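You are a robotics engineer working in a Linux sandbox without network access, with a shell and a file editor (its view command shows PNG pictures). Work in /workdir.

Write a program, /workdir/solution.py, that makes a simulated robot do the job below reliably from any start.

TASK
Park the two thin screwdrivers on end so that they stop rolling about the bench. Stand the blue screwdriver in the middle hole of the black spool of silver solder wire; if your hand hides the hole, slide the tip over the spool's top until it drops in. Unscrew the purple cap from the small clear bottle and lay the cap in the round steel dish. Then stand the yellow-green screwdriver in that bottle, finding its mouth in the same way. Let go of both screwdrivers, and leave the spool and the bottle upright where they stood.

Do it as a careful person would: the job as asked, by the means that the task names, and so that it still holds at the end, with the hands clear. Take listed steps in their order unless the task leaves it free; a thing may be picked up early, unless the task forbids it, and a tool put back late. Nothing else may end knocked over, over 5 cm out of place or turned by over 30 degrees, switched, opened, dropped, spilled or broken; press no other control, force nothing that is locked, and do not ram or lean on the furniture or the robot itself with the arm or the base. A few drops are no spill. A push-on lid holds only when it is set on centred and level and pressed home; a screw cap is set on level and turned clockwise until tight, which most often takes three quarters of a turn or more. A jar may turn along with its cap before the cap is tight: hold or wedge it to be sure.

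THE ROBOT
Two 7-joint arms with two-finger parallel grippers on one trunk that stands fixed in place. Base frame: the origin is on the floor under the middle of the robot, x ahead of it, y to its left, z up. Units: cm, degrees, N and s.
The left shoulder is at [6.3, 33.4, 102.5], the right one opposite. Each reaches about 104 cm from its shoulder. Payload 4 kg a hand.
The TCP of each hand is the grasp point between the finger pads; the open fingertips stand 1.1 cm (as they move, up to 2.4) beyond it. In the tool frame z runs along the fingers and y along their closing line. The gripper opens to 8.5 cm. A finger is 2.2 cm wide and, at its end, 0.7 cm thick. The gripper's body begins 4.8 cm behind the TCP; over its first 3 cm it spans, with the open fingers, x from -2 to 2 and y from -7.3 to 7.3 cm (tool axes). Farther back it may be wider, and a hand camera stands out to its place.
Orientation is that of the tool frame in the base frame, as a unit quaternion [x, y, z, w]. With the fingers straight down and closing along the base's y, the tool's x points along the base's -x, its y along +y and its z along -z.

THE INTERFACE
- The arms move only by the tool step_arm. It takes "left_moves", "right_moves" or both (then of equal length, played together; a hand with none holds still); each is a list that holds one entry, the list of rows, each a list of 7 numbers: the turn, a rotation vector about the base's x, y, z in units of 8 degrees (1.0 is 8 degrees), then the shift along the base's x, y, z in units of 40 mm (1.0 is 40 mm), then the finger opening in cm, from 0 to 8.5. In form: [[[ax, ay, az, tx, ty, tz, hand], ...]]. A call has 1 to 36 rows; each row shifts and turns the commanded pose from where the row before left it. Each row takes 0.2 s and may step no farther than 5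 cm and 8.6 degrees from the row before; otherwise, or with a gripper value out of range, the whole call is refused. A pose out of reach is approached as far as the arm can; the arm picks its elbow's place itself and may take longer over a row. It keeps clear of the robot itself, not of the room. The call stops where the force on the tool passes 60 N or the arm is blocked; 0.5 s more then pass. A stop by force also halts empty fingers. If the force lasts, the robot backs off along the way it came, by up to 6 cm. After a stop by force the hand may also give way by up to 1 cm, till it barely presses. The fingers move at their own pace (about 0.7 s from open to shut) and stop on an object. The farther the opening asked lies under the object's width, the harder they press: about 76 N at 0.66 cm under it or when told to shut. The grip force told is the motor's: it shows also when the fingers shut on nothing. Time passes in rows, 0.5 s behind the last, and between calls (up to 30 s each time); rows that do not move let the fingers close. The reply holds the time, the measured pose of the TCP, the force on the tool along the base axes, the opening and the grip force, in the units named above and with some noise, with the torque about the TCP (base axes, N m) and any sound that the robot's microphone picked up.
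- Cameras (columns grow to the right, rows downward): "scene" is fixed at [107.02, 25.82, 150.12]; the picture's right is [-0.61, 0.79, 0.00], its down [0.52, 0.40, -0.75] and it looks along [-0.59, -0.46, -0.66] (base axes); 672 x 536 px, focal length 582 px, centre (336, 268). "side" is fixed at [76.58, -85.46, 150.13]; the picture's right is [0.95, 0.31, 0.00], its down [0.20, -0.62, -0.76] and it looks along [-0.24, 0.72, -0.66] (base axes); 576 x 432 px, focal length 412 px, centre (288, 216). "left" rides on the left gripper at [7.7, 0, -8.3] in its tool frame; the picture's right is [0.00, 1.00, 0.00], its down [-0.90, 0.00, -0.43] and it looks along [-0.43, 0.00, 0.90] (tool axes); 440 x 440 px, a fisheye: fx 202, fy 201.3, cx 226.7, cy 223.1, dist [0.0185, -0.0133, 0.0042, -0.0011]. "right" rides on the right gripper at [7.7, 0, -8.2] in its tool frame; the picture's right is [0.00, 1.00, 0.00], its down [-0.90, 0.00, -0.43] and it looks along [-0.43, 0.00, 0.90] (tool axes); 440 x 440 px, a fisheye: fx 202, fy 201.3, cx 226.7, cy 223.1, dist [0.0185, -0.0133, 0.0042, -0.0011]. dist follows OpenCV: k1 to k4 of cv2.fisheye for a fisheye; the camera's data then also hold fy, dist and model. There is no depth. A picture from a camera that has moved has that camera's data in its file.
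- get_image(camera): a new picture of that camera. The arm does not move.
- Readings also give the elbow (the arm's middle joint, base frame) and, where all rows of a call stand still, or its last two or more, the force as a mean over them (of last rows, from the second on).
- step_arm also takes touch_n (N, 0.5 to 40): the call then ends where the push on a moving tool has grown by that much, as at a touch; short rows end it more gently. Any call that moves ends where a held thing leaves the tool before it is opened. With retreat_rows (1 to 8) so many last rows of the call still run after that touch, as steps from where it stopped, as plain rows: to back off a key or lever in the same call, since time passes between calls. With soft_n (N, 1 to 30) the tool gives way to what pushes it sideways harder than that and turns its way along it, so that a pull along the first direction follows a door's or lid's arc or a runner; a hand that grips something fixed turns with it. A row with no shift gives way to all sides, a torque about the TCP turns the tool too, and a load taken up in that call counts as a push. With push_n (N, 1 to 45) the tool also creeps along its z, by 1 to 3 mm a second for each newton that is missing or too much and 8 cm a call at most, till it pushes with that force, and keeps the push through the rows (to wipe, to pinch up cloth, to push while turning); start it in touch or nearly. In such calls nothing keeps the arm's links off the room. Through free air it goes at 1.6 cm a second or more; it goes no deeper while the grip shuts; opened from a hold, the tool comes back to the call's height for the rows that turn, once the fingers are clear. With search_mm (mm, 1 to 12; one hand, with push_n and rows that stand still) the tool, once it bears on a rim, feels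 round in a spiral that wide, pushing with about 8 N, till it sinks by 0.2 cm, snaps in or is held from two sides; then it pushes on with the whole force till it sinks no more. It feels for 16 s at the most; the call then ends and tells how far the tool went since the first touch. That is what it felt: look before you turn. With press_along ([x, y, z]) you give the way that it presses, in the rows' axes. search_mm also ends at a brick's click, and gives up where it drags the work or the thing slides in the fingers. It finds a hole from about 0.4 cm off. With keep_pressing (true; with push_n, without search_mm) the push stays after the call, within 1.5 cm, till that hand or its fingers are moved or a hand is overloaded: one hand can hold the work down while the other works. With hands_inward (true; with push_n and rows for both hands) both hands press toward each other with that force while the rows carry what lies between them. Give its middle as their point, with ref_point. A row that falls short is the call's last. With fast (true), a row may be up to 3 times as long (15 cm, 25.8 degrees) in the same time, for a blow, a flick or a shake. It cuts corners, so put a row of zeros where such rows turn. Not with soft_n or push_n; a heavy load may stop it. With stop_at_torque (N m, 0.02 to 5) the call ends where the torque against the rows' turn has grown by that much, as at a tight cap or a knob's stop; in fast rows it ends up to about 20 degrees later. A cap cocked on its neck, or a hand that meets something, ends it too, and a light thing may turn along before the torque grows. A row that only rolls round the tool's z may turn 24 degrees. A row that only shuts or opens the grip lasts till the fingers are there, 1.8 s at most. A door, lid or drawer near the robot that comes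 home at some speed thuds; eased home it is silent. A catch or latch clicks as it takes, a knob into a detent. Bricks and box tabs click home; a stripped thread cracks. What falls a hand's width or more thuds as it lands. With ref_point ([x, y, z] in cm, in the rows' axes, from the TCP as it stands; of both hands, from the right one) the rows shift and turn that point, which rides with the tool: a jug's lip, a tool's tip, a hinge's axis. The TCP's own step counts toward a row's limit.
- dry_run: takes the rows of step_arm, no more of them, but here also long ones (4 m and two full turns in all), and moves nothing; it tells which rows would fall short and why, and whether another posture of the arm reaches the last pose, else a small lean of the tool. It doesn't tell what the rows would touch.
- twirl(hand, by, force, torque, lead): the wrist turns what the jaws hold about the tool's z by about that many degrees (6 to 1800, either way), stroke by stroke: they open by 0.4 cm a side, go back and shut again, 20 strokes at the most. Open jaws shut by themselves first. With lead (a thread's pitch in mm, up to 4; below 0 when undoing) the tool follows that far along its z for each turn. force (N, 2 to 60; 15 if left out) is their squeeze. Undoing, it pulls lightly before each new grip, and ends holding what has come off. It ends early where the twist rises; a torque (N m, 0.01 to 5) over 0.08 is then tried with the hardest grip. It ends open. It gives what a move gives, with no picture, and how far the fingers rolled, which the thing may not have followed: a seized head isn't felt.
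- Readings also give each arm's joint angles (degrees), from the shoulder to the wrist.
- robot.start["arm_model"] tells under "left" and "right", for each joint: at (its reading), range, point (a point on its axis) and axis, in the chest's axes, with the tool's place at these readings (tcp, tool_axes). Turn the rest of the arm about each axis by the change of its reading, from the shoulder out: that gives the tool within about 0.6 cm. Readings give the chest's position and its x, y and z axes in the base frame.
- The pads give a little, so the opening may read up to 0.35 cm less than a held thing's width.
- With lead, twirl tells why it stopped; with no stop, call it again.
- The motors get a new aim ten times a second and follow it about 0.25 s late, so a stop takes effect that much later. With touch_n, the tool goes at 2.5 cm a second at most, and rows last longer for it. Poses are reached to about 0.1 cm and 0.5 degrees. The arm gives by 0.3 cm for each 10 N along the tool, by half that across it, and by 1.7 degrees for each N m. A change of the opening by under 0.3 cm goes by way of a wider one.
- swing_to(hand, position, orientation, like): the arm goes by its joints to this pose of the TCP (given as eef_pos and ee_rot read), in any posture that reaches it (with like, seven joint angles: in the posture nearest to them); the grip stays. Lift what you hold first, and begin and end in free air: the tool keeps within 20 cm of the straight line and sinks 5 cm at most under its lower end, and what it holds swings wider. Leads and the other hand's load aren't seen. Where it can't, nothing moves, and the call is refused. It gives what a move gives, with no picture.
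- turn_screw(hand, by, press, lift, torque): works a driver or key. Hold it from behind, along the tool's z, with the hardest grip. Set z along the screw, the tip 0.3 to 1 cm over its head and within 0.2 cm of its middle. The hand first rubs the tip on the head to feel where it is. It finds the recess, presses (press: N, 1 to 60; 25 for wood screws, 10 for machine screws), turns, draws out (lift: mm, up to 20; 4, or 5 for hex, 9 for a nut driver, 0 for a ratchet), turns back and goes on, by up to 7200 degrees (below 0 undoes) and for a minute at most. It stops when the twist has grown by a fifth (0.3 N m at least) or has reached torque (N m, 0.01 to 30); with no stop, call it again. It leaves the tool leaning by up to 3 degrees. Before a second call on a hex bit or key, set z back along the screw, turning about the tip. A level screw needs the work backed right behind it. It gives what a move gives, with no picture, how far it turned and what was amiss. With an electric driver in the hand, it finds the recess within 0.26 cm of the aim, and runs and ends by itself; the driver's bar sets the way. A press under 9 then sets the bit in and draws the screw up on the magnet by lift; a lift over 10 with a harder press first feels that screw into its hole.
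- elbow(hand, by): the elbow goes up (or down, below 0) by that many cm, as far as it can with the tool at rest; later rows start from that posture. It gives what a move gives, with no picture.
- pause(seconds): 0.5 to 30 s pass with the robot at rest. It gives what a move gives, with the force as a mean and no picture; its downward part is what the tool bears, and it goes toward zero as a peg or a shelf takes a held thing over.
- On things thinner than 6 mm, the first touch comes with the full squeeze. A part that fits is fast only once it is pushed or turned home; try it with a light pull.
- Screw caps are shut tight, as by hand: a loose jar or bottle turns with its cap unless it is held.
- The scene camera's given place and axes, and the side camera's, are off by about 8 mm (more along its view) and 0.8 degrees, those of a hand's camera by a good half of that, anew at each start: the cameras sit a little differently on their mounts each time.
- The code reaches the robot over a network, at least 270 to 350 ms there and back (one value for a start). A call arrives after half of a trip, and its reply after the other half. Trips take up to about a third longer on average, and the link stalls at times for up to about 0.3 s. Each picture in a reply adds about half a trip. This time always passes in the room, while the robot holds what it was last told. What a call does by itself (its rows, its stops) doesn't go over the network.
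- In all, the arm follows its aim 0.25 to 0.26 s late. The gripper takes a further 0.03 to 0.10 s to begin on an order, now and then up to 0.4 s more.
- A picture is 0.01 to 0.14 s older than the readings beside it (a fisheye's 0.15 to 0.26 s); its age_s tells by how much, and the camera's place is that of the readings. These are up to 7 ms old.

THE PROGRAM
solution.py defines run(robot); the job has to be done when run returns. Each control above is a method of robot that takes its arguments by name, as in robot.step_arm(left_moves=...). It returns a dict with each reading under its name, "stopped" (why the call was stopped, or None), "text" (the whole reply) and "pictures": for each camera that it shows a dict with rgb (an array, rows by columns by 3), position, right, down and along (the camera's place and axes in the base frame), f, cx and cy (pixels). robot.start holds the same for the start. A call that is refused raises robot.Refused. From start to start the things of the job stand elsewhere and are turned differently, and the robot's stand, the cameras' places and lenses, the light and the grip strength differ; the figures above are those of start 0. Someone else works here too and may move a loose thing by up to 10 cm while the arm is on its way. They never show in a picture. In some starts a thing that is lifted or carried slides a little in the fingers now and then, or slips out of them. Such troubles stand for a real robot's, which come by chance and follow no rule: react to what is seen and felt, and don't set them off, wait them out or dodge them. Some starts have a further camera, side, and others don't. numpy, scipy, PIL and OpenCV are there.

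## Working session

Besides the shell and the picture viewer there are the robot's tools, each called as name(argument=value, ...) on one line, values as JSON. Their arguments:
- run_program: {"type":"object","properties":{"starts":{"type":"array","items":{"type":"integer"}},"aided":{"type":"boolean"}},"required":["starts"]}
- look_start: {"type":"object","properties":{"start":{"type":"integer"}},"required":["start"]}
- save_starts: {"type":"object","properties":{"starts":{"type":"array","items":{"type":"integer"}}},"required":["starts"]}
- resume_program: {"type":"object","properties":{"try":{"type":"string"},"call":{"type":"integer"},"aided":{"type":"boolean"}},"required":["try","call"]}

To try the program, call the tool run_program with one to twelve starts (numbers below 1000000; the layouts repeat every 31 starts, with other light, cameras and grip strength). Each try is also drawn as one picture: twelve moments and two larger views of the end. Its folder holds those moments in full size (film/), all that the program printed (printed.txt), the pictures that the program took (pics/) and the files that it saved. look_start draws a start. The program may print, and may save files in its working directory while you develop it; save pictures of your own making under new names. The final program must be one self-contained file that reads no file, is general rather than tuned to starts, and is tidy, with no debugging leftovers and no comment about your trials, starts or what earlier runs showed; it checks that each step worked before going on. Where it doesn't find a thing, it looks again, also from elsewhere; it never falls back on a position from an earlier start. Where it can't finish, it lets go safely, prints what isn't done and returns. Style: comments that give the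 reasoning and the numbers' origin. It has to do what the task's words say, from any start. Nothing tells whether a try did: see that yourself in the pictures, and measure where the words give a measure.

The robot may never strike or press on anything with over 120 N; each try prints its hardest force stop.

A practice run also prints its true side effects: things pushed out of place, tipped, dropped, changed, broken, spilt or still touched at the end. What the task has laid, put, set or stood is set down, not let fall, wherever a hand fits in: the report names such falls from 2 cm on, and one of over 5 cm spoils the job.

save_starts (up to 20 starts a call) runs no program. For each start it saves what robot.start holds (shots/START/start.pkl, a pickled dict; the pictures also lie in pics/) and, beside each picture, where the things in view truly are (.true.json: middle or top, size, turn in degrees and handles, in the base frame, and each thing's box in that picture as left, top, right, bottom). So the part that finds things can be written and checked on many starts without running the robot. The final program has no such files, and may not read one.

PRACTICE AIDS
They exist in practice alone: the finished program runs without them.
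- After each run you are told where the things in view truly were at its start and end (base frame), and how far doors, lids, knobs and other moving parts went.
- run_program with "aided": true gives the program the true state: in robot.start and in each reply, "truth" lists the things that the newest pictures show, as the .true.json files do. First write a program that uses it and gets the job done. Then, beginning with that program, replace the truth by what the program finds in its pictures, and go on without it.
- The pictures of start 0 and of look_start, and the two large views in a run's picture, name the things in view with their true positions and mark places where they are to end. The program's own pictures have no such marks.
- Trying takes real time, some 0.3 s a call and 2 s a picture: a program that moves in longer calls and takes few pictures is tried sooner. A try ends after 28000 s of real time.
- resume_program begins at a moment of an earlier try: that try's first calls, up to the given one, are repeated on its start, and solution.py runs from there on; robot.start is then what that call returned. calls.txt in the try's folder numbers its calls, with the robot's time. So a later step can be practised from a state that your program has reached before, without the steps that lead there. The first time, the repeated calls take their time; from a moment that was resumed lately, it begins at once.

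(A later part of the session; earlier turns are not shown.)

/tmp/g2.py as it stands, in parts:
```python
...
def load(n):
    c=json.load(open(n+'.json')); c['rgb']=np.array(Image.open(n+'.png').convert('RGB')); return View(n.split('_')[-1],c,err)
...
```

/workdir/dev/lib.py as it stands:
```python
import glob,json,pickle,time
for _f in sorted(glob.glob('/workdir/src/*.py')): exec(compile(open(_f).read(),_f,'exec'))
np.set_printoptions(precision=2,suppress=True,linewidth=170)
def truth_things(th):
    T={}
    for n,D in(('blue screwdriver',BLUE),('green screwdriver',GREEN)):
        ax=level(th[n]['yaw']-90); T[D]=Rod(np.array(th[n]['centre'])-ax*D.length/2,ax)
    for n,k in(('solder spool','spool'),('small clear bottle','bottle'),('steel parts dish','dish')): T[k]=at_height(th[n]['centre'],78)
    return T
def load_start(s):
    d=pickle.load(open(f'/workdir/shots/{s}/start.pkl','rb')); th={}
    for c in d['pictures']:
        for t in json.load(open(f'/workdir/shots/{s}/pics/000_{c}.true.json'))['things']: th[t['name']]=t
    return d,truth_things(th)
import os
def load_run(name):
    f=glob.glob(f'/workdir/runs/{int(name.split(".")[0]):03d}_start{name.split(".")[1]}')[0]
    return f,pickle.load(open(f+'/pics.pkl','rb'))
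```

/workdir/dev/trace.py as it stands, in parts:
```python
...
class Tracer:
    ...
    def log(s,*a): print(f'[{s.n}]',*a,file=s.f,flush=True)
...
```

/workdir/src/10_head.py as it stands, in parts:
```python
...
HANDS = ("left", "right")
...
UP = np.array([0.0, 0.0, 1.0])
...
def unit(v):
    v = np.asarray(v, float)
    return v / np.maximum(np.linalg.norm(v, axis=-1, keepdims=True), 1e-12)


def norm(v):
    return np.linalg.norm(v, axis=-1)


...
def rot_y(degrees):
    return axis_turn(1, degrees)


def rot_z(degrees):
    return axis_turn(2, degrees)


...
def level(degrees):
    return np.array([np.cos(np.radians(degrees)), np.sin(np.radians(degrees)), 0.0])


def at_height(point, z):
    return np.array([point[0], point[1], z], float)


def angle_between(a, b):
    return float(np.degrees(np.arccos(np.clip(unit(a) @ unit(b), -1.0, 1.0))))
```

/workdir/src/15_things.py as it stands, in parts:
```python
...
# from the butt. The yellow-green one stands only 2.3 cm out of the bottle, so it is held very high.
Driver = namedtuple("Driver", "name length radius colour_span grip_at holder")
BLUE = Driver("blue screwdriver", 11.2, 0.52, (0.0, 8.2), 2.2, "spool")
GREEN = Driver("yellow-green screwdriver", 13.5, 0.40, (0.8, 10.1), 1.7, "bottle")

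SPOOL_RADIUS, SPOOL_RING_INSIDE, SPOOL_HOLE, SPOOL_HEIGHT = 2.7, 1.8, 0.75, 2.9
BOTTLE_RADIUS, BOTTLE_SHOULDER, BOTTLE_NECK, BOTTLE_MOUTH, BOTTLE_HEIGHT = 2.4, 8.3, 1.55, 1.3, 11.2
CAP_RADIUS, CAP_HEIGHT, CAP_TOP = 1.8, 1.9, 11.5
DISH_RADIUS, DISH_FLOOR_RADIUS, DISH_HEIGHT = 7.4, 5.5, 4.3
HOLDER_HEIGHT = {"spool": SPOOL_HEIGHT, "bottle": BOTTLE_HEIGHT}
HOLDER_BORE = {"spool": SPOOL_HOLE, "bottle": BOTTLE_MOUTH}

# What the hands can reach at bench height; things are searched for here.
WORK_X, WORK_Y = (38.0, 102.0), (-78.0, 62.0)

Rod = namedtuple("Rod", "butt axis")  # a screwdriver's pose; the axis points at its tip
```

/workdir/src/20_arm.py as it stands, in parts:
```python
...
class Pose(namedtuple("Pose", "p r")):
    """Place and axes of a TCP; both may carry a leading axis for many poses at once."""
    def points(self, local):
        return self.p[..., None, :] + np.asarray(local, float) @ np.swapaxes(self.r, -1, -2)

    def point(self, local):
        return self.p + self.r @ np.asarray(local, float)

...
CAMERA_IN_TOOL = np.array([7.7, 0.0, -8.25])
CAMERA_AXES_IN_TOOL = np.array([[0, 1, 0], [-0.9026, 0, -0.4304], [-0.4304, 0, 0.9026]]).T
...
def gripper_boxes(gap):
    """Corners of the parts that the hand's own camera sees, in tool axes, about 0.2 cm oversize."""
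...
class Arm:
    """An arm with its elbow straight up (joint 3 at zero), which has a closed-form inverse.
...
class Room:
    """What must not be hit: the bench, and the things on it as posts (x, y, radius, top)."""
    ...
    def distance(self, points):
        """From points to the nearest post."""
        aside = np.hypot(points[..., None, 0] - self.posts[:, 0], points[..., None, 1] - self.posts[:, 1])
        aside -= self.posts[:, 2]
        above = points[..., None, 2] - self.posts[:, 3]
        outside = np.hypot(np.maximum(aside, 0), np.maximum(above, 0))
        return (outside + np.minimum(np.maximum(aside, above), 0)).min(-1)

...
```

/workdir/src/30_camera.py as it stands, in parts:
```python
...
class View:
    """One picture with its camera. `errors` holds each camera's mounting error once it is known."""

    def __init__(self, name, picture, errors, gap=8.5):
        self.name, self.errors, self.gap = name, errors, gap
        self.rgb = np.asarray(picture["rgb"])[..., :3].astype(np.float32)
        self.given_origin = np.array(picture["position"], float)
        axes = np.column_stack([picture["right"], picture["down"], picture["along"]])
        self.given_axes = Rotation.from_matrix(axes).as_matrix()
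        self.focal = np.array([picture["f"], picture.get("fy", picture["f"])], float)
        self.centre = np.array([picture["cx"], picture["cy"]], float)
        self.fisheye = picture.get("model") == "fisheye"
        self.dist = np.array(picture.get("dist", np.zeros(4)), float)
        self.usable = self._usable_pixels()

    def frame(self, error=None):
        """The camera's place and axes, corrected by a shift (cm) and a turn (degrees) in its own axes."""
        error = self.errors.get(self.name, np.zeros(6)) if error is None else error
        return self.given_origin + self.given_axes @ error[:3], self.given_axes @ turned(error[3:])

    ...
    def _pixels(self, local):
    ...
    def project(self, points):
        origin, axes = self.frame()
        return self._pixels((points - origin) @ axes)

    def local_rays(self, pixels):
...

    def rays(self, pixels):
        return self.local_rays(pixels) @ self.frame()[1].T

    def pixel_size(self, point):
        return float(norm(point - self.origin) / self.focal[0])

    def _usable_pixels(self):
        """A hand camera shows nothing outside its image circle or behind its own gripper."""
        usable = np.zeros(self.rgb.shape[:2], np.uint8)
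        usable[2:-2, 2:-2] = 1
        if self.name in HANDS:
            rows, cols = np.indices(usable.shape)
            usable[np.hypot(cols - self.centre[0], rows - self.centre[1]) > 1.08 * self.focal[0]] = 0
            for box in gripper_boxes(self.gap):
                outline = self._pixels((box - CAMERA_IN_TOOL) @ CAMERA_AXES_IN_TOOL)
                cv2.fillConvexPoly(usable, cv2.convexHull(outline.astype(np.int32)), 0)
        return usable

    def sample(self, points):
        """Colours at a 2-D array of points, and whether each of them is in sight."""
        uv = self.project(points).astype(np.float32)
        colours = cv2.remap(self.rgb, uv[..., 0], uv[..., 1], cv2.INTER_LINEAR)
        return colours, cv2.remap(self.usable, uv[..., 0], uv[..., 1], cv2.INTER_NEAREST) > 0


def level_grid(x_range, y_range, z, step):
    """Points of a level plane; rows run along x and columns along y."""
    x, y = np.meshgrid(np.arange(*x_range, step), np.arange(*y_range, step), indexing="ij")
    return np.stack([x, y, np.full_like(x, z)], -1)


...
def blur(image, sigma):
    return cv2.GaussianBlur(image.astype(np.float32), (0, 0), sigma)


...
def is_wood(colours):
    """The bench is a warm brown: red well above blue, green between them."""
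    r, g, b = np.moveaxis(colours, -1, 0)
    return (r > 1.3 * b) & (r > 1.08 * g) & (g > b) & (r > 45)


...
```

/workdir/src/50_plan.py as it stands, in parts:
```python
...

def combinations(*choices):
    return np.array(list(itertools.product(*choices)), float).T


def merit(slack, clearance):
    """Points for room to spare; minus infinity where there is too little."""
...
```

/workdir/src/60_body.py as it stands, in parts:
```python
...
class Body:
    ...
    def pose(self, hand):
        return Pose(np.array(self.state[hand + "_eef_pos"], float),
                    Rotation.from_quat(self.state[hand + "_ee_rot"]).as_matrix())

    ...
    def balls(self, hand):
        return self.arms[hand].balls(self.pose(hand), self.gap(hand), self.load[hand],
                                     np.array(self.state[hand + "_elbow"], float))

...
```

```bash
cd /workdir && cat > /tmp/prof.py <<'E'
exec(open('/workdir/dev/lib.py').read())
rows=[]
for name in ['4.0','5.0','6.1','6.2','6.3','6.4','6.5','6.7']:
    f,P=load_run(name); err=pickle.load(open(f+'/err.pkl','rb'))
    for i,p in enumerate(P):
        if p['tag']!='prepick': continue
        D=BLUE if i==12 else GREEN; T=truth_things(p['truth'])[D]; v=View(p['cam'],p['pic'],err,3.2)
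        s,t=np.meshgrid(np.arange(-1.5,15,.025),np.arange(-1.2,1.2,.025)); c,seen=v.sample(T.butt+s[...,None]*T.axis+t[...,None]*np.cross(UP,T.axis))
        c[~seen]*=.6
        for k in range(0,15): c[:8,int((k+1.5)*40)]=255
        rows.append((D.name,c))
rows=[c for _,c in sorted(rows,key=lambda r:r[0])]
while len(rows)%2: rows.append(rows[0]*0)
cv2.imwrite('/workdir/pics/a.png',np.hstack([np.vstack(rows[:len(rows)//2]),np.vstack(rows[len(rows)//2:])])[...,::-1])
def cues(v):
    c,s=v.sample(level_grid(WORK_X,WORK_Y,78,2.)); w=np.median(c[s&is_wood(c)],0)
    r,g,b=np.moveaxis(blur(v.rgb,.7)*[160,117,88]/w,-1,0); s=r+g+b+40
    return [(b-g-np.maximum(1.4*(r-g),2*(g-r)))/s/.06,(g-b-2*np.abs(r-g))/s/.07+.1,(np.minimum(r,b)-g)/s/.07,1.3-(r-b)/s/.11]
out=[]
for name,i in (('6.3',4),('6.7',5),('6.3',16),('6.3',50),('6.1',47),('6.1',48)):
    f,P=load_run(name); p=P[i]; v=View(p['cam'],p['pic'],pickle.load(open(f+'/err.pkl','rb')),p['state'].get(p['cam']+'_finger_gap',8.5)); c=np.clip(cues(v),0,1)*255
    im=v.rgb.copy(); im[v.usable==0]+=[60,0,0]
    out.append(np.vstack([cv2.resize(x.astype(np.float32),(330,330),interpolation=cv2.INTER_AREA) for x in (im,np.stack([c[2],c[1],c[0]],-1),np.stack([c[3]]*3,-1))]))
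cv2.imwrite('/workdir/pics/b.png',np.hstack(out)[...,::-1])
E
python3 /tmp/prof.py 2>&1 | grep -v WARN
```

```text
(no output)
```

View /workdir/pics/a.png

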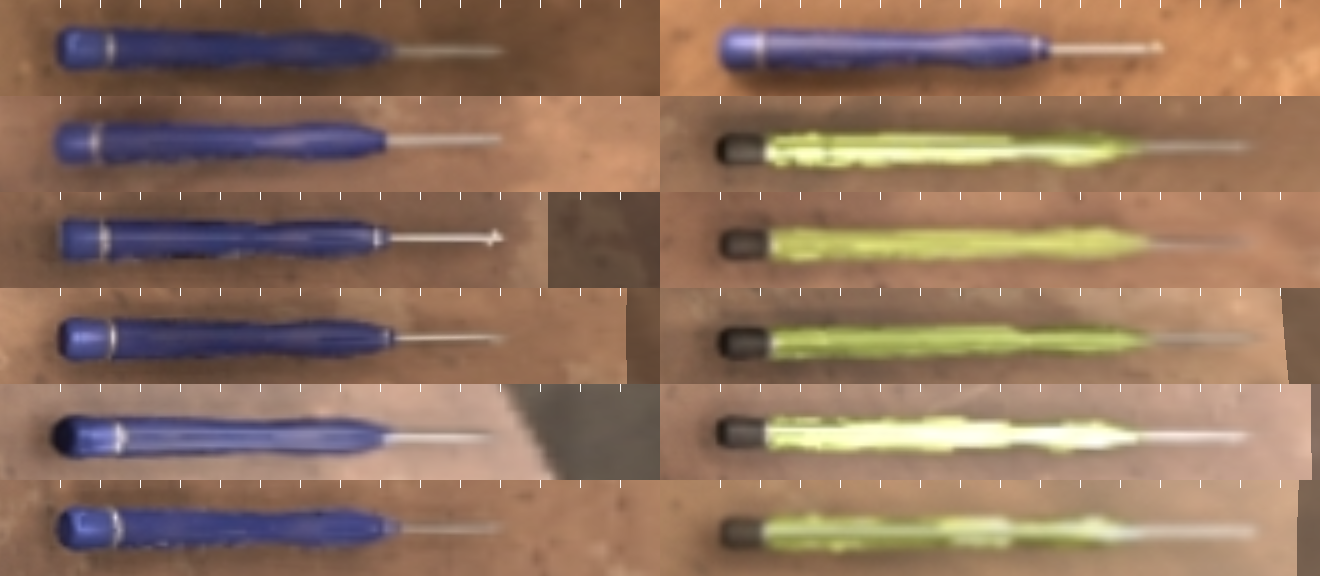

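View /workdir/pics/b.png

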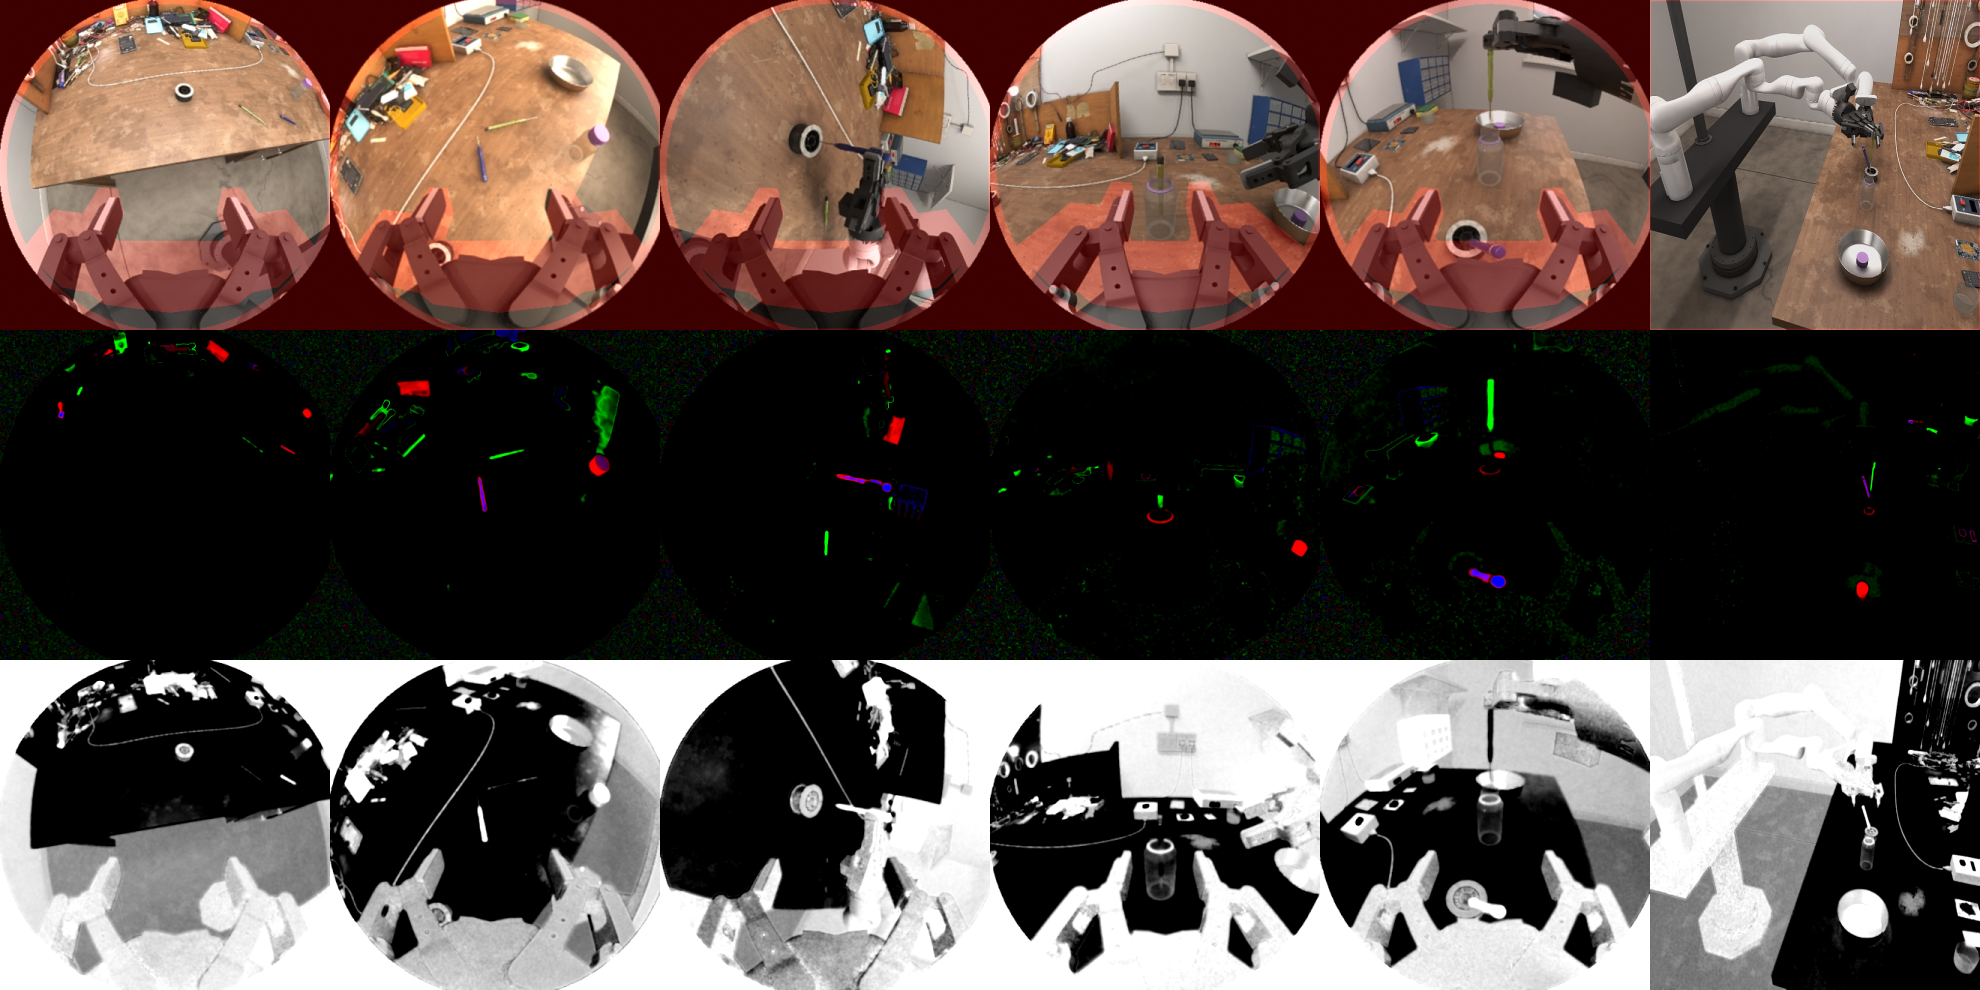

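```bash
cd /workdir && python3 - <<'E'
import re
p='src/15_things.py'; s=open(p).read()
s=s.replace('11.2, 0.52, (0.0, 8.2), 2.2','11.1, 0.52, (0.0, 8.1), 2.2').replace('13.5, 0.40, (0.8, 10.1), 1.7','13.4, 0.40, (1.2, 10.3), 1.7')
s=s.replace('CAP_RADIUS, CAP_HEIGHT, CAP_TOP = 1.8, 1.9, 11.5\n','CAP_RADIUS, CAP_HEIGHT, CAP_TOP = 1.8, 1.9, 11.5\nCOLLAR_RADIUS, COLLAR_HEIGHT = 1.65, 9.3  # the purple tamper ring, which stays on the bottle\n')
open(p,'w').write(s)
p='src/30_camera.py'; s=open(p).read()
a=s.index('    def _usable_pixels'); b=s.index('def level_grid')
s=s[:a]+'''    def _free_sight(self, gap, balls):
        """How far each pixel sees before it meets the robot; zero where it shows nothing of use."""
        free = np.zeros(self.rgb.shape[:2], np.float32)
        free[2:-2, 2:-2] = np.inf
        origin, axes = self.frame()
        local = (balls[0] - origin) @ axes
        for k in np.argsort(-norm(local)):
            if local[k, 2] > balls[1][k] / 2:
                outline = self._pixels(local[k] + balls[1][k] * CIRCLE[:, :2] @ square_to(local[k]))
                cv2.fillConvexPoly(free, np.clip(outline, -9999, 9999).astype(np.int32), float(norm(local[k])))
        if self.name in HANDS:
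            rows, cols = np.indices(free.shape)
            free[np.hypot(cols - self.centre[0], rows - self.centre[1]) > 1.08 * self.focal[0]] = 0  # image circle
            free[rows > self.centre[1] + 0.7 * self.focal[1]] = 0  # the gripper's body
            for box in gripper_boxes(gap):
                outline = self._pixels((box - CAMERA_IN_TOOL) @ CAMERA_AXES_IN_TOOL)
                cv2.fillConvexPoly(free, cv2.convexHull(outline.astype(np.int32)), 0)
        return free

    def sample(self, points, image=None):
        """Values of an image (or the colours) at a 2-D array of points, and whether each is in sight."""
        uv = self.project(points).astype(np.float32)
        values = cv2.remap(self.rgb if image is None else image, uv, None, cv2.INTER_LINEAR)
        return values, cv2.remap(self.free, uv, None, cv2.INTER_NEAREST) > norm(points - self.origin)

    def read_colours(self, bench):
        """Work out how much each pixel looks like each material, from 0 to 1.

        The wood serves as the grey card against colour cast and exposure. The cues rise evenly from
        wood or grey to the full colour, since thin things blend with what lies behind them.
        """
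        colours, seen = self.sample(level_grid(WORK_X, WORK_Y, bench, 2.0))
        wood = colours[seen & is_wood(colours)]
        gains = WOOD / np.median(wood, 0) if len(wood) > 30 else 1.0
        r, g, b = np.moveaxis(blur(self.rgb * gains, 0.7), -1, 0)
        total = r + g + b + 40  # the offset keeps the grain of dark pixels from counting as colour
        cues = {"blue": ((b - np.maximum(r, g)) / total + 0.04) / 0.12,
                "green": ((g - 0.7 * r - 0.3 * b) / total + 0.02) / 0.055,
                "purple": np.minimum(0.4 * r + 0.6 * b - g, 1.5 * (r - g)) / total / 0.08,
                "grey": (0.18 - (r - b) / total) / 0.14,
                "light": np.log((b + 15) / 15) / 3.2}
        self.cues = {name: np.clip(cue, 0, 1) for name, cue in cues.items()}
        return self


WOOD = np.array([160.0, 117.0, 88.0])  # the bench's median colour in a well exposed picture
CIRCLE = rot_z(np.arange(0, 360, 15))[..., 0]


def square_to(direction):
    """Two unit vectors square to a direction and to each other."""
    first = unit(np.cross(direction, [1e-3, 2e-3, 1.0]))
    return np.stack([first, np.cross(unit(direction), first)], -2)


'''+s[b:]
s=s.replace('''    """One picture with its camera. `errors` holds each camera's mounting error once it is known."""

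    def __init__(self, name, picture, errors, gap=8.5):
        self.name, self.errors, self.gap = name, errors, gap
''','''    """One picture with its camera.

    `errors` holds each camera's mounting error once it is known. `gap` is the opening of the camera's
    own hand, and `balls` cover the parts of the robot that may stand in the picture.
    """

    def __init__(self, name, picture, errors, gap, balls):
        self.name, self.errors, self.cues = name, errors, {}
''').replace('self.usable = self._usable_pixels()','self.free = self._free_sight(gap, balls)')
s=s.replace('''    def pixel_size(self, point):
        return float(norm(point - self.origin) / self.focal[0])
''','''    def pixel_size(self, points):
        return norm(points - self.origin) / self.focal[0]
''').replace('''    def rays(self, pixels):
        return self.local_rays(pixels) @ self.frame()[1].T

''','')
open(p,'w').write(s)
E
cat > src/40_see.py <<'E'


# ---------------------------------------------------------------------------------- finding things
# A thing is found by its outline: pairs of points just inside and just outside of it, between which a
# colour cue has to drop. An outline function lists such pairs for many trial places at once, and the
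# place with the most contrast over all views wins. A score of 1 is full contrast all round.

# `share` is a group's part in the score, and `full` the drop of the cue that counts as full contrast.
Edges = namedtuple("Edges", "cue inside outside share full", defaults=(1.0,))
FOUND = 0.33  # a stray line or edge follows a quarter of an outline at most


def contrast(views, outline, places):
    """The score of each trial place. Near views count most; a mostly hidden outline counts less."""
    total = weight = in_sight = 0.0
    for view in views:
        for edges in outline(places, view):
            inside, outside = np.broadcast_arrays(edges.inside, edges.outside)
            inside, outside = (points.reshape(len(places), -1, 3) for points in (inside, outside))
            (high, seen_in), (low, seen_out) = (view.sample(at, view.cues[edges.cue]) for at in (inside, outside))
            seen = (seen_in & seen_out) * edges.share / seen_in.shape[1]
            sharpness = 1 / (view.pixel_size(inside[:, 0]) ** 2 + 0.07 ** 2)
            total += sharpness * (seen * np.clip((high - low) / edges.full, -1, 1)).sum(1)
            weight += sharpness * seen.sum(1)
            in_sight += seen.sum(1)
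    return total / (weight + 1e-9) * np.minimum(in_sight / 0.6, 1)


def best_fit(views, outline, trials, steps):
    """Climb from the best few trial places in steps that shrink to a sixteenth: (score, place)."""
    if not len(trials):
        return 0.0, None
    scores = np.concatenate([contrast(views, outline, trials[k:k + 2000]) for k in range(0, len(trials), 2000)])
    moves = combinations(*[(0, -step, step) for step in steps]).T
    best = (-np.inf, None)
    for place in trials[np.argsort(-scores)[:3]]:
        for scale in (1, 1, 0.5, 0.5, 0.25, 0.25, 0.125, 0.0625):
            near = contrast(views, outline, place + scale * moves)
            place = place + scale * moves[near.argmax()]
        if near.max() > best[0]:
            best = (float(near.max()), place)
    return best


def circle_edges(cue, centres, view, radius, sign, share, full=1.0):
    """A level circle with the cue high inside it (sign 1) or outside it (-1), at two widths of blur."""
    reach = sign * (np.array([1.0, 1.8]) * view.pixel_size(centres)[:, None] + [0.03, 0.04 * radius])
    inside, outside = (centres[:, None, None] + r[..., None, None] * CIRCLE for r in (radius - reach, radius + reach))
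    return Edges(cue, inside, outside, share, full)


def spool_outline(feet, view):
    """The pale ring on the spool's top: five times as bright as the black hub, twice as the wood."""
    top = feet + SPOOL_HEIGHT * UP
    return [circle_edges("light", top, view, SPOOL_RING_INSIDE, -1, 0.7, 0.55),
            circle_edges("light", top, view, SPOOL_RADIUS, 1, 0.3, 0.25)]


def dish_outline(feet, view):
    """The rim: bare steel within it; without it the wood, seen straight or mirrored in the wall."""
    return [circle_edges("grey", feet + DISH_HEIGHT * UP, view, DISH_RADIUS, 1, 1.0, 0.8)]


def collar_outline(feet, view):
    """The open bottle is all but invisible, apart from its thin purple collar."""
    middle = (feet + COLLAR_HEIGHT * UP)[:, None]
    reach = 0.2 + 2 * view.pixel_size(middle)[..., None]
    return [Edges("purple", middle + COLLAR_RADIUS * CIRCLE, middle + (COLLAR_RADIUS + side * reach) * CIRCLE, 0.5, 0.7)
            for side in (-1, 1)]


def purple_drum(middles, view, height):
    """The silhouette of an upright purple cylinder as wide as the cap."""
    outward = CIRCLE[:, :2] @ square_to(middles - view.origin)
    # The soft sign spreads some points along the straight sides.
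    rim = middles[:, None] + CAP_RADIUS * unit(outward * [1, 1, 0]) + np.tanh(6 * outward * UP) * height / 2
    reach = view.pixel_size(middles)[:, None, None] * outward
    return [Edges("purple", rim - k * reach, rim + k * reach, 0.5) for k in (1.3, 3.0)]


def capped_outline(feet, view):
    """On the bottle, the cap and the collar below it make one purple drum."""
    height = CAP_TOP - COLLAR_HEIGHT + 0.1
    return purple_drum(feet + (CAP_TOP - height / 2) * UP, view, height)


def cap_outline(feet, view):
    return purple_drum(feet + CAP_HEIGHT / 2 * UP, view, CAP_HEIGHT)


def rod_outline(driver, rods, view):
    """A screwdriver: the sides and ends of its coloured handle, its steel shaft, and any black butt."""
    def along(distances):
        return rods.butt[:, None, None] + np.asarray(distances, float)[:, None] * rods.axis[:, None, None]

    first, last = driver.colour_span
    middle = rods.butt + rods.axis * last / 2
    aside = unit(np.cross(rods.axis, middle - view.origin))[:, None, None] * np.array([-1, 1])[:, None, None]
    blurred = (1.2 * view.pixel_size(middle) + 0.03)[:, None, None, None]
    handle = along(np.linspace(first + 0.6, last - 0.6, 11))
    shaft = along(np.linspace(last + 0.8, driver.length - 0.3, 4))
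    insets = np.array([0.2, 0.5, 0.9])
    edges = [Edges(driver.colour, handle + aside * np.maximum(driver.radius - k * blurred, 0),
                   handle + aside * (driver.radius + k * blurred), 0.3) for k in (1.0, 2.5)]
    edges += [Edges(driver.colour, along(end + sign * insets), along(end - sign * insets), 0.15)
              for end, sign in ((first, 1), (last, -1))]
    edges.append(Edges("grey", shaft, shaft + aside * (0.2 + 2 * blurred), 0.1, 0.4))
    if first > 0:
        butt = along([0.35 * first, 0.65 * first])
        edges.append(Edges("light", butt + aside * (driver.radius + 2 * blurred), butt, 0.1, 0.2))
    return edges


def spots_with(views, cue, z, step, near):
    """The places (x, y) on a level plane where some view shows a cue: all over the bench, or `near` a point."""
    ranges = (WORK_X, WORK_Y) if near is None else [(at - NEARBY, at + NEARBY) for at in near[:2]]
    grid = level_grid(*ranges, z, step)
    marks = [view.sample(grid, view.cues[cue]) for view in views]
    return grid[..., :2], np.any([seen & (values > 0.3) for values, seen in marks], 0)


NEARBY = 13.0  # a thing may have been moved by 10 cm since it was last seen

# How to find each round thing: its outline, and the cue, radius and height of its most telling circle.
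ROUND_THINGS = {"spool": (spool_outline, "grey", SPOOL_RADIUS - 0.45, SPOOL_HEIGHT),
                "dish": (dish_outline, "grey", DISH_RADIUS - 0.8, DISH_HEIGHT),
                "capped bottle": (capped_outline, "purple", CAP_RADIUS - 0.6, CAP_TOP - CAP_HEIGHT / 2),
                "open bottle": (collar_outline, "purple", COLLAR_RADIUS, COLLAR_HEIGHT),
                "cap": (cap_outline, "purple", CAP_RADIUS - 0.6, CAP_HEIGHT / 2)}


def find_round(name, views, bench, near=None):
    """A round thing that stands on the bench: (score, the middle of its foot)."""
    outline, cue, radius, height = ROUND_THINGS[name]
    step = 0.3 + 0.05 * radius
    spots, marked = spots_with(views, cue, bench.z + height, step, near)
    cells = int(radius / step) + 1
    ring = np.abs(np.hypot(*np.mgrid[-cells:cells + 1, -cells:cells + 1]) - radius / step) < 0.6
    likely = cv2.filter2D(marked.astype(np.float32), -1, ring / ring.sum()) > 0.3
    score, xy = best_fit(views, lambda xy, view: outline(at_height(xy, bench.z), view),
                         spots[likely & bench.holds(spots)], (step / 2, step / 2))
    return score, None if xy is None else at_height(xy, bench.z)


def find_lying(driver, views, bench, near=None):
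    """A screwdriver that lies on the bench: (score, rod)."""
    def rods(places):
        axes = level(places[..., 2])
        return Rod(at_height(places, bench.z + driver.radius) - np.mean(driver.colour_span) * axes, axes)

    def outline(places, view):
        return rod_outline(driver, rods(places), view)

    step, trials = 0.35, []
    spots, marked = spots_with(views, driver.colour, bench.z + driver.radius, step, near)
    x, y = np.mgrid[-10:11, -10:11]
    for angle in range(0, 180, 10):
        dx, dy, _ = level(angle)
        line = (np.abs(x * dy - y * dx) < 0.6) & (np.hypot(x, y) <= 10)
        # A thin line of colour: on the line, and not 1.5 cm to either side of it.
        beside = (np.abs(np.abs(x * dy - y * dx) - 1.5 / step) < 0.6) & (np.hypot(x, y) <= 10)
        ridge = cv2.filter2D(marked.astype(np.float32), -1, line / line.sum() - beside / beside.sum())
        trials += [(*spot, angle) for spot in spots[(ridge > max(0.3, ridge.max() - 0.4)) & bench.holds(spots)]]
    score, place = best_fit(views, outline, np.array(trials), (0.2, 0.2, 3.0))
    if place is None:
        return score, None
    score, place = best_fit(views, outline, np.array([place, place + [0, 0, 180]]), (0.2, 0.2, 2.0))
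    return score, rods(place)


def find_held(driver, views, pose, held):
    """A screwdriver in the hand: (score, rod in tool axes).

    Flat pads leave it three ways to slide: along itself, across, and turning about the grip.
    """
    grip = held.butt + driver.grip_at * held.axis
    across = np.cross(held.axis, [0, 1, 0])

    def rods(places):
        axes = rot_y(places[..., 2]) @ held.axis
        return Rod(grip + places[..., 1:2] * across + (places[..., :1] - driver.grip_at) * axes, axes)

    def outline(places, view):
        butts, axes = rods(places)
        return rod_outline(driver, Rod(pose.points(butts), axes @ pose.r.T), view)

    trials = combinations(np.arange(-3, 3.1, 0.5), (-0.4, 0, 0.4), np.arange(-45, 46, 3)).T
    score, place = best_fit(views, outline, trials, (0.25, 0.15, 1.5))
    return score, rods(place)


def find_standing(driver, views, foot):
    """A screwdriver with its tip on its holder's floor and passing through the hole: (score, rod)."""
    holder = driver.holder

    def rods(places):
        tips = foot + at_height(places[..., :2], HOLDER_FLOOR[holder])
        axes = unit(tips - foot - at_height(places[..., 2:], HOLDER_HEIGHT[holder]))
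        return Rod(tips - driver.length * axes, axes)

    def disc(radius):
        return np.vstack([[0, 0], 0.5 * radius * CIRCLE[::3, :2], radius * CIRCLE[::2, :2]])

    trials = [(*tip, *top) for tip in disc(HOLDER_INSIDE[holder]) for top in disc(HOLDER_BORE[holder] - 0.25)]
    score, place = best_fit(views, lambda places, view: rod_outline(driver, rods(places), view),
                            np.array(trials), (0.15, 0.15, 0.1, 0.1))
    return score, rods(place)


class Bench:
    """The bench's height, and its outline: the hull of the largest stretch of wood at that height."""

    STEP = 0.5

    def __init__(self, views, z):
        self.z = z
        self.grid = level_grid(WORK_X, WORK_Y, z, self.STEP)
        wood = cv2.morphologyEx(self._wood(views), cv2.MORPH_OPEN, np.ones((9, 9), np.uint8))
        outlines, _ = cv2.findContours(wood, cv2.RETR_EXTERNAL, cv2.CHAIN_APPROX_SIMPLE)
        top = cv2.fillConvexPoly(np.zeros_like(wood), cv2.convexHull(max(outlines, key=cv2.contourArea)), 1)
        self.inset = self._depth(top) - self._depth(1 - top)

    def _wood(self, views):
        """Where most of the views that see a spot show wood there."""
        votes = sum(seen * np.where(is_wood(colours), 1, -1) for colours, seen in (v.sample(self.grid) for v in views))
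        return (votes > 0).astype(np.uint8)

    def _depth(self, mask):
        return cv2.distanceTransform(mask, cv2.DIST_L2, 5) * self.STEP

    def _lookup(self, chart, points):
        cells = np.round((points[..., :2] - self.grid[0, 0, :2]) / self.STEP).astype(int)
        return chart[tuple(np.moveaxis(np.clip(cells, 0, np.array(chart.shape) - 1), -1, 0))]

    def holds(self, points, margin=-1.0):
        """Whether points lie over the bench, `margin` inside its edge."""
        return self._lookup(self.inset, points) > margin

    def bare_spots(self, views, driver, rod):
        """A test for places to lay a screwdriver at: bare wood, or where it lies now, well inside the edge."""
        wood = self._wood(views)
        wood[Room(self.z, {driver: rod}).distance(self.grid) < 1.5] = 1
        chart = np.minimum(self._depth(wood) - 2.0, self.inset - 5.0)
        return lambda points: self._lookup(chart, points) > 0
E
python3 - <<'E'
p='/workdir/src/15_things.py'; s=open(p).read()
s=s.replace('"name length radius colour_span grip_at holder"','"name colour length radius colour_span grip_at holder"').replace('"blue screwdriver", ','"blue screwdriver", "blue", ').replace('"yellow-green screwdriver", ','"yellow-green screwdriver", "green", ')
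s=s.replace('"bottle": BOTTLE_MOUTH}\n','"bottle": BOTTLE_MOUTH}\nHOLDER_INSIDE = {"spool": SPOOL_HOLE, "bottle": 2.0}\nHOLDER_FLOOR = {"spool": 0.0, "bottle": 0.5}  # the spool\'s hole goes right through\n')
open(p,'w').write(s)
p='/workdir/src/10_head.py'; s=open(p).read()
s=s.replace('''    return np.array([np.cos(np.radians(degrees)), np.sin(np.radians(degrees)), 0.0])
''','''    return rot_z(degrees)[..., 0]
''').replace('''def at_height(point, z):
    return np.array([point[0], point[1], z], float)
''','''def at_height(points, z):
    xy = np.asarray(points, float)[..., :2]
    return np.concatenate([xy, np.full_like(xy[..., :1], z)], -1)


def combinations(*choices):
    """Every combination of the choices, one row for each kind of choice."""
    return np.array(list(itertools.product(*choices)), float).T
''')
open(p,'w').write(s)
p='/workdir/src/50_plan.py'; s=open(p).read()
s=s.replace('''def combinations(*choices):
    return np.array(list(itertools.product(*choices)), float).T


''','')
open(p,'w').write(s)
E
cat >> dev/lib.py <<'E'
_M=pickle.load(open('/workdir/shots/0/start.pkl','rb')); ARMS={h:Arm(_M['arm_model'][h],np.array(_M['chest position'])) for h in HANDS}
def pose_of(st,h): return Pose(np.array(st[h+'_eef_pos'],float),Rotation.from_quat(st[h+'_ee_rot']).as_matrix())
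def mkview(p,err,z=78.0):
    st=p['state']; B=[ARMS[h].balls(pose_of(st,h),np.clip(st[h+'_finger_gap'],0,8.5),None,np.array(st[h+'_elbow'])) for h in HANDS if h!=p['cam']]
    return View(p['cam'],p['pic'],err,np.clip(st.get(p['cam']+'_finger_gap',8.5),0,8.5),[np.concatenate(x) for x in zip(*B)]).read_colours(z)
E
cat > dev/seetest.py <<'E'
exec(open('/workdir/dev/lib.py').read()); import sys
for name in sys.argv[1:]:
    f,P=load_run(name); err=pickle.load(open(f+'/err.pkl','rb'))
    V=[mkview(p,err) for p in P[:12]]; bench=Bench(V[4:],78.0); T=truth_things(P[11]['truth'])
    for label,vs in (('park+sc',[V[0],V[4],V[8]]),('park',[V[4],V[8]]),('scene',[V[0]])):
        o=f'{name} {label:8s}'; t0=time.time()
        for n,k in (('spool','spool'),('dish','dish'),('capped bottle','bottle'),('open bottle','bottle'),('cap','bottle')):
            s,x=find_round(n,vs,bench); o+=f' {n[:4]} {s:.2f} e{-1 if x is None else norm(x-T[k]):5.2f}'
        t1=time.time()
        for D in (BLUE,GREEN):
            s,r=find_lying(D,vs,bench); o+=f' {D.colour} {s:.2f} '+('-' if r is None else f'e{(r.butt-T[D].butt)@T[D].axis:5.2f},{np.cross(r.butt-T[D].butt,T[D].axis)[2]:5.2f} a{angle_between(r.axis,T[D].axis):3.0f}')
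            o+=' st %.2f'%find_standing(D,vs,T[D.holder])[0]
        print(o,'t %.1f %.1f'%(t1-t0,time.time()-t1))
E
python3 dev/seetest.py 4.0 6.1 6.2 6.3 6.4 6.5 6.7
```

```text
4.0 park+sc  spoo 0.81 e 0.07 dish 0.66 e 0.15 capp 0.84 e 0.10 open 0.29 e 0.11 cap 0.28 e10.01 blue 0.65 e-0.18, 0.05 a  1 st 0.05 green 0.76 e-0.30,-0.01 a  0 st 0.04 t 1.5 0.8
4.0 park     spoo 0.70 e 0.10 dish 0.75 e 0.05 capp 0.82 e 0.06 open 0.32 e 1.06 cap 0.29 e 3.57 blue 0.46 e-16.27,65.13 a 12 st 0.02 green 0.61 e-0.34,-0.10 a  0 st 0.06 t 0.9 0.6
4.0 scene    spoo 0.89 e 0.05 dish 0.61 e 0.21 capp 0.86 e 0.11 open 0.31 e 0.31 cap 0.55 e10.03 blue 0.79 e-0.18, 0.05 a  1 st 0.08 green 0.88 e-0.26, 0.02 a  0 st 0.04 t 0.2 0.3
6.1 park+sc  spoo 0.55 e 0.03 dish 0.73 e 0.13 capp 0.83 e 0.16 open 0.22 e 0.20 cap 0.27 e14.95 blue 0.59 e-0.46,-0.08 a  1 st 0.02 green 0.62 e-0.13, 0.02 a  0 st 0.07 t 1.4 0.7
6.1 park     spoo 0.56 e 0.07 dish 0.78 e 0.28 capp 0.82 e 0.06 open 0.26 e 0.14 cap 0.32 e 8.41 blue 0.37 e-0.29, 0.00 a  1 st 0.02 green 0.49 e-0.18,-0.07 a  0 st 0.05 t 0.8 0.5
6.1 scene    spoo 0.54 e 0.05 dish 0.74 e 0.15 capp 0.85 e 0.30 open 0.38 e75.55 cap 0.55 e14.93 blue 0.86 e-0.45,-0.08 a  1 st 0.03 green 0.81 e-0.07, 0.12 a  1 st 0.13 t 0.3 0.3
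6.2 park+sc  spoo 0.81 e 0.05 dish 0.74 e 0.21 capp 0.84 e 0.03 open 0.21 e 0.05 cap 0.26 e15.18 blue 0.71 e-0.14, 0.05 a  0 st 0.04 green 0.72 e-0.19,-0.30 a  1 st 0.04 t 1.2 0.8
6.2 park     spoo 0.65 e 0.01 dish 0.82 e 0.16 capp 0.87 e 0.07 open 0.24 e 0.27 cap 0.29 e 7.30 blue 0.49 e-0.39, 0.02 a  0 st 0.01 green 0.51 e-0.24,-0.12 a  0 st 0.05 t 0.7 0.6
6.2 scene    spoo 0.92 e 0.05 dish 0.70 e 0.43 capp 0.84 e 0.20 open 0.28 e 3.27 cap 0.50 e14.89 blue 0.87 e-0.14, 0.05 a  0 st 0.07 green 0.90 e-0.10,-0.37 a  1 st 0.06 t 0.3 0.3
6.3 park+sc  spoo 0.80 e 0.09 dish 0.66 e 0.13 capp 0.78 e 0.11 open 0.20 e 0.04 cap 0.25 e12.14 blue 0.66 e-0.10,-0.04 a  0 st 0.02 green 0.56 e-0.15, 0.07 a  1 st 0.04 t 0.8 0.7
6.3 park     spoo 0.66 e 0.05 dish 0.75 e 0.13 capp 0.76 e 0.08 open 0.22 e 0.36 cap 0.31 e 9.66 blue 0.46 e-0.10,-0.04 a  0 st 0.02 green 0.38 e-0.23,-0.07 a  0 st 0.05 t 0.5 0.5
6.3 scene    spoo 0.89 e 0.10 dish 0.64 e 0.47 capp 0.84 e 0.27 open 0.29 e 0.42 cap 0.55 e12.13 blue 0.88 e-0.09,-0.01 a  0 st 0.02 green 0.74 e 0.03, 0.13 a  1 st 0.07 t 0.2 0.3
6.4 park+sc  spoo 0.81 e 0.11 dish 0.67 e 0.34 capp 0.86 e 0.17 open 0.32 e 0.12 cap 0.29 e 5.70 blue 0.74 e-0.38, 0.02 a  0 st 0.03 green 0.71 e-0.39,-0.02 a  0 st 0.07 t 0.9 0.8
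6.4 park     spoo 0.67 e 0.07 dish 0.78 e 0.10 capp 0.84 e 0.07 open 0.32 e 1.61 cap 0.30 e 5.34 blue 0.61 e-0.27, 0.04 a  1 st 0.02 green 0.57 e-0.36, 0.13 a  1 st 0.05 t 0.6 0.6
6.4 scene    spoo 0.90 e 0.13 dish 0.63 e 0.36 capp 0.88 e 0.22 open 0.32 e 0.02 cap 0.50 e 5.70 blue 0.84 e-0.38, 0.02 a  0 st 0.04 green 0.79 e-0.38,-0.06 a  0 st 0.11 t 0.2 0.3
6.5 park+sc  spoo 0.85 e 0.11 dish 0.81 e 0.11 capp 0.88 e 0.14 open 0.23 e 0.53 cap 0.39 e12.60 blue 0.75 e-0.10, 0.07 a  0 st 0.02 green 0.76 e-0.36,-0.28 a  2 st 0.06 t 0.7 0.8
6.5 park     spoo 0.76 e 0.11 dish 0.76 e 0.09 capp 0.88 e 0.12 open 0.24 e 2.56 cap 0.29 e12.40 blue 0.59 e-0.21, 0.07 a  0 st 0.01 green 0.60 e-0.34,-0.08 a  0 st 0.06 t 0.5 0.6
6.5 scene    spoo 0.91 e 0.12 dish 0.85 e 0.12 capp 0.88 e 0.16 open 0.30 e 3.26 cap 0.48 e14.63 blue 0.90 e-0.11, 0.08 a  0 st 0.03 green 0.87 e-0.34,-0.31 a  2 st 0.07 t 0.1 0.3
6.7 park+sc  spoo 0.73 e 0.07 dish 0.62 e 0.32 capp 0.82 e 0.05 open 0.29 e70.60 cap 0.33 e 6.94 blue 0.60 e-0.13,-0.08 a  0 st 0.05 green 0.37 e-58.19,20.76 a113 st 0.02 t 1.5 0.8
6.7 park     spoo 0.62 e 0.00 dish 0.71 e 0.10 capp 0.77 e 0.07 open 0.29 e70.60 cap 0.25 e21.66 blue 0.47 e-0.14,-0.08 a  1 st 0.05 green 0.37 e-58.19,20.76 a113 st 0.03 t 0.9 0.6
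6.7 scene    spoo 0.83 e 0.07 dish 0.57 e 0.47 capp 0.88 e 0.07 open 0.32 e 0.18 cap 0.73 e 6.96 blue 0.72 e-0.18,-0.15 a  0 st 0.07 green 0.56 e-0.17,-0.18 a  0 st 0.04 t 0.3 0.3
```

```bash
cd /workdir && cat > /tmp/flat.py <<'E'
exec(open('/workdir/dev/lib.py').read()); import sys
out=[]
for name in sys.argv[1:]:
    f,P=load_run(name); err=pickle.load(open(f+'/err.pkl','rb'))
    V=[mkview(p,err) for p in P[:12]]; bench=Bench(V[4:],78.0)
    g=level_grid((38,115),(-85,75),78.3,.17); a=0;w=1e-9
    for v in V[4:]:
        c,s=v.sample(g); k=s/v.pixel_size(g)**6; a=a+c*k[...,None]; w=w+k
    im=a/w[...,None]; m=bench.holds(g,0).astype(np.uint8); im[cv2.morphologyEx(m,cv2.MORPH_GRADIENT,np.ones((2,2)))>0]=[0,255,0]
    for h in HANDS: im[np.abs(norm((g-ARMS[h].shoulder)[...,:2])-90)<.1]=[0,0,255]
    out.append(im[::-1,::-1])
cv2.imwrite('/workdir/pics/a.png',np.vstack([np.hstack(out[i:i+2]) for i in range(0,len(out),2)])[...,::-1])
E
python3 /tmp/flat.py 4.0 6.7 6.1 6.3 2>&1 | grep -v WARN
```

```text
(no output)
```

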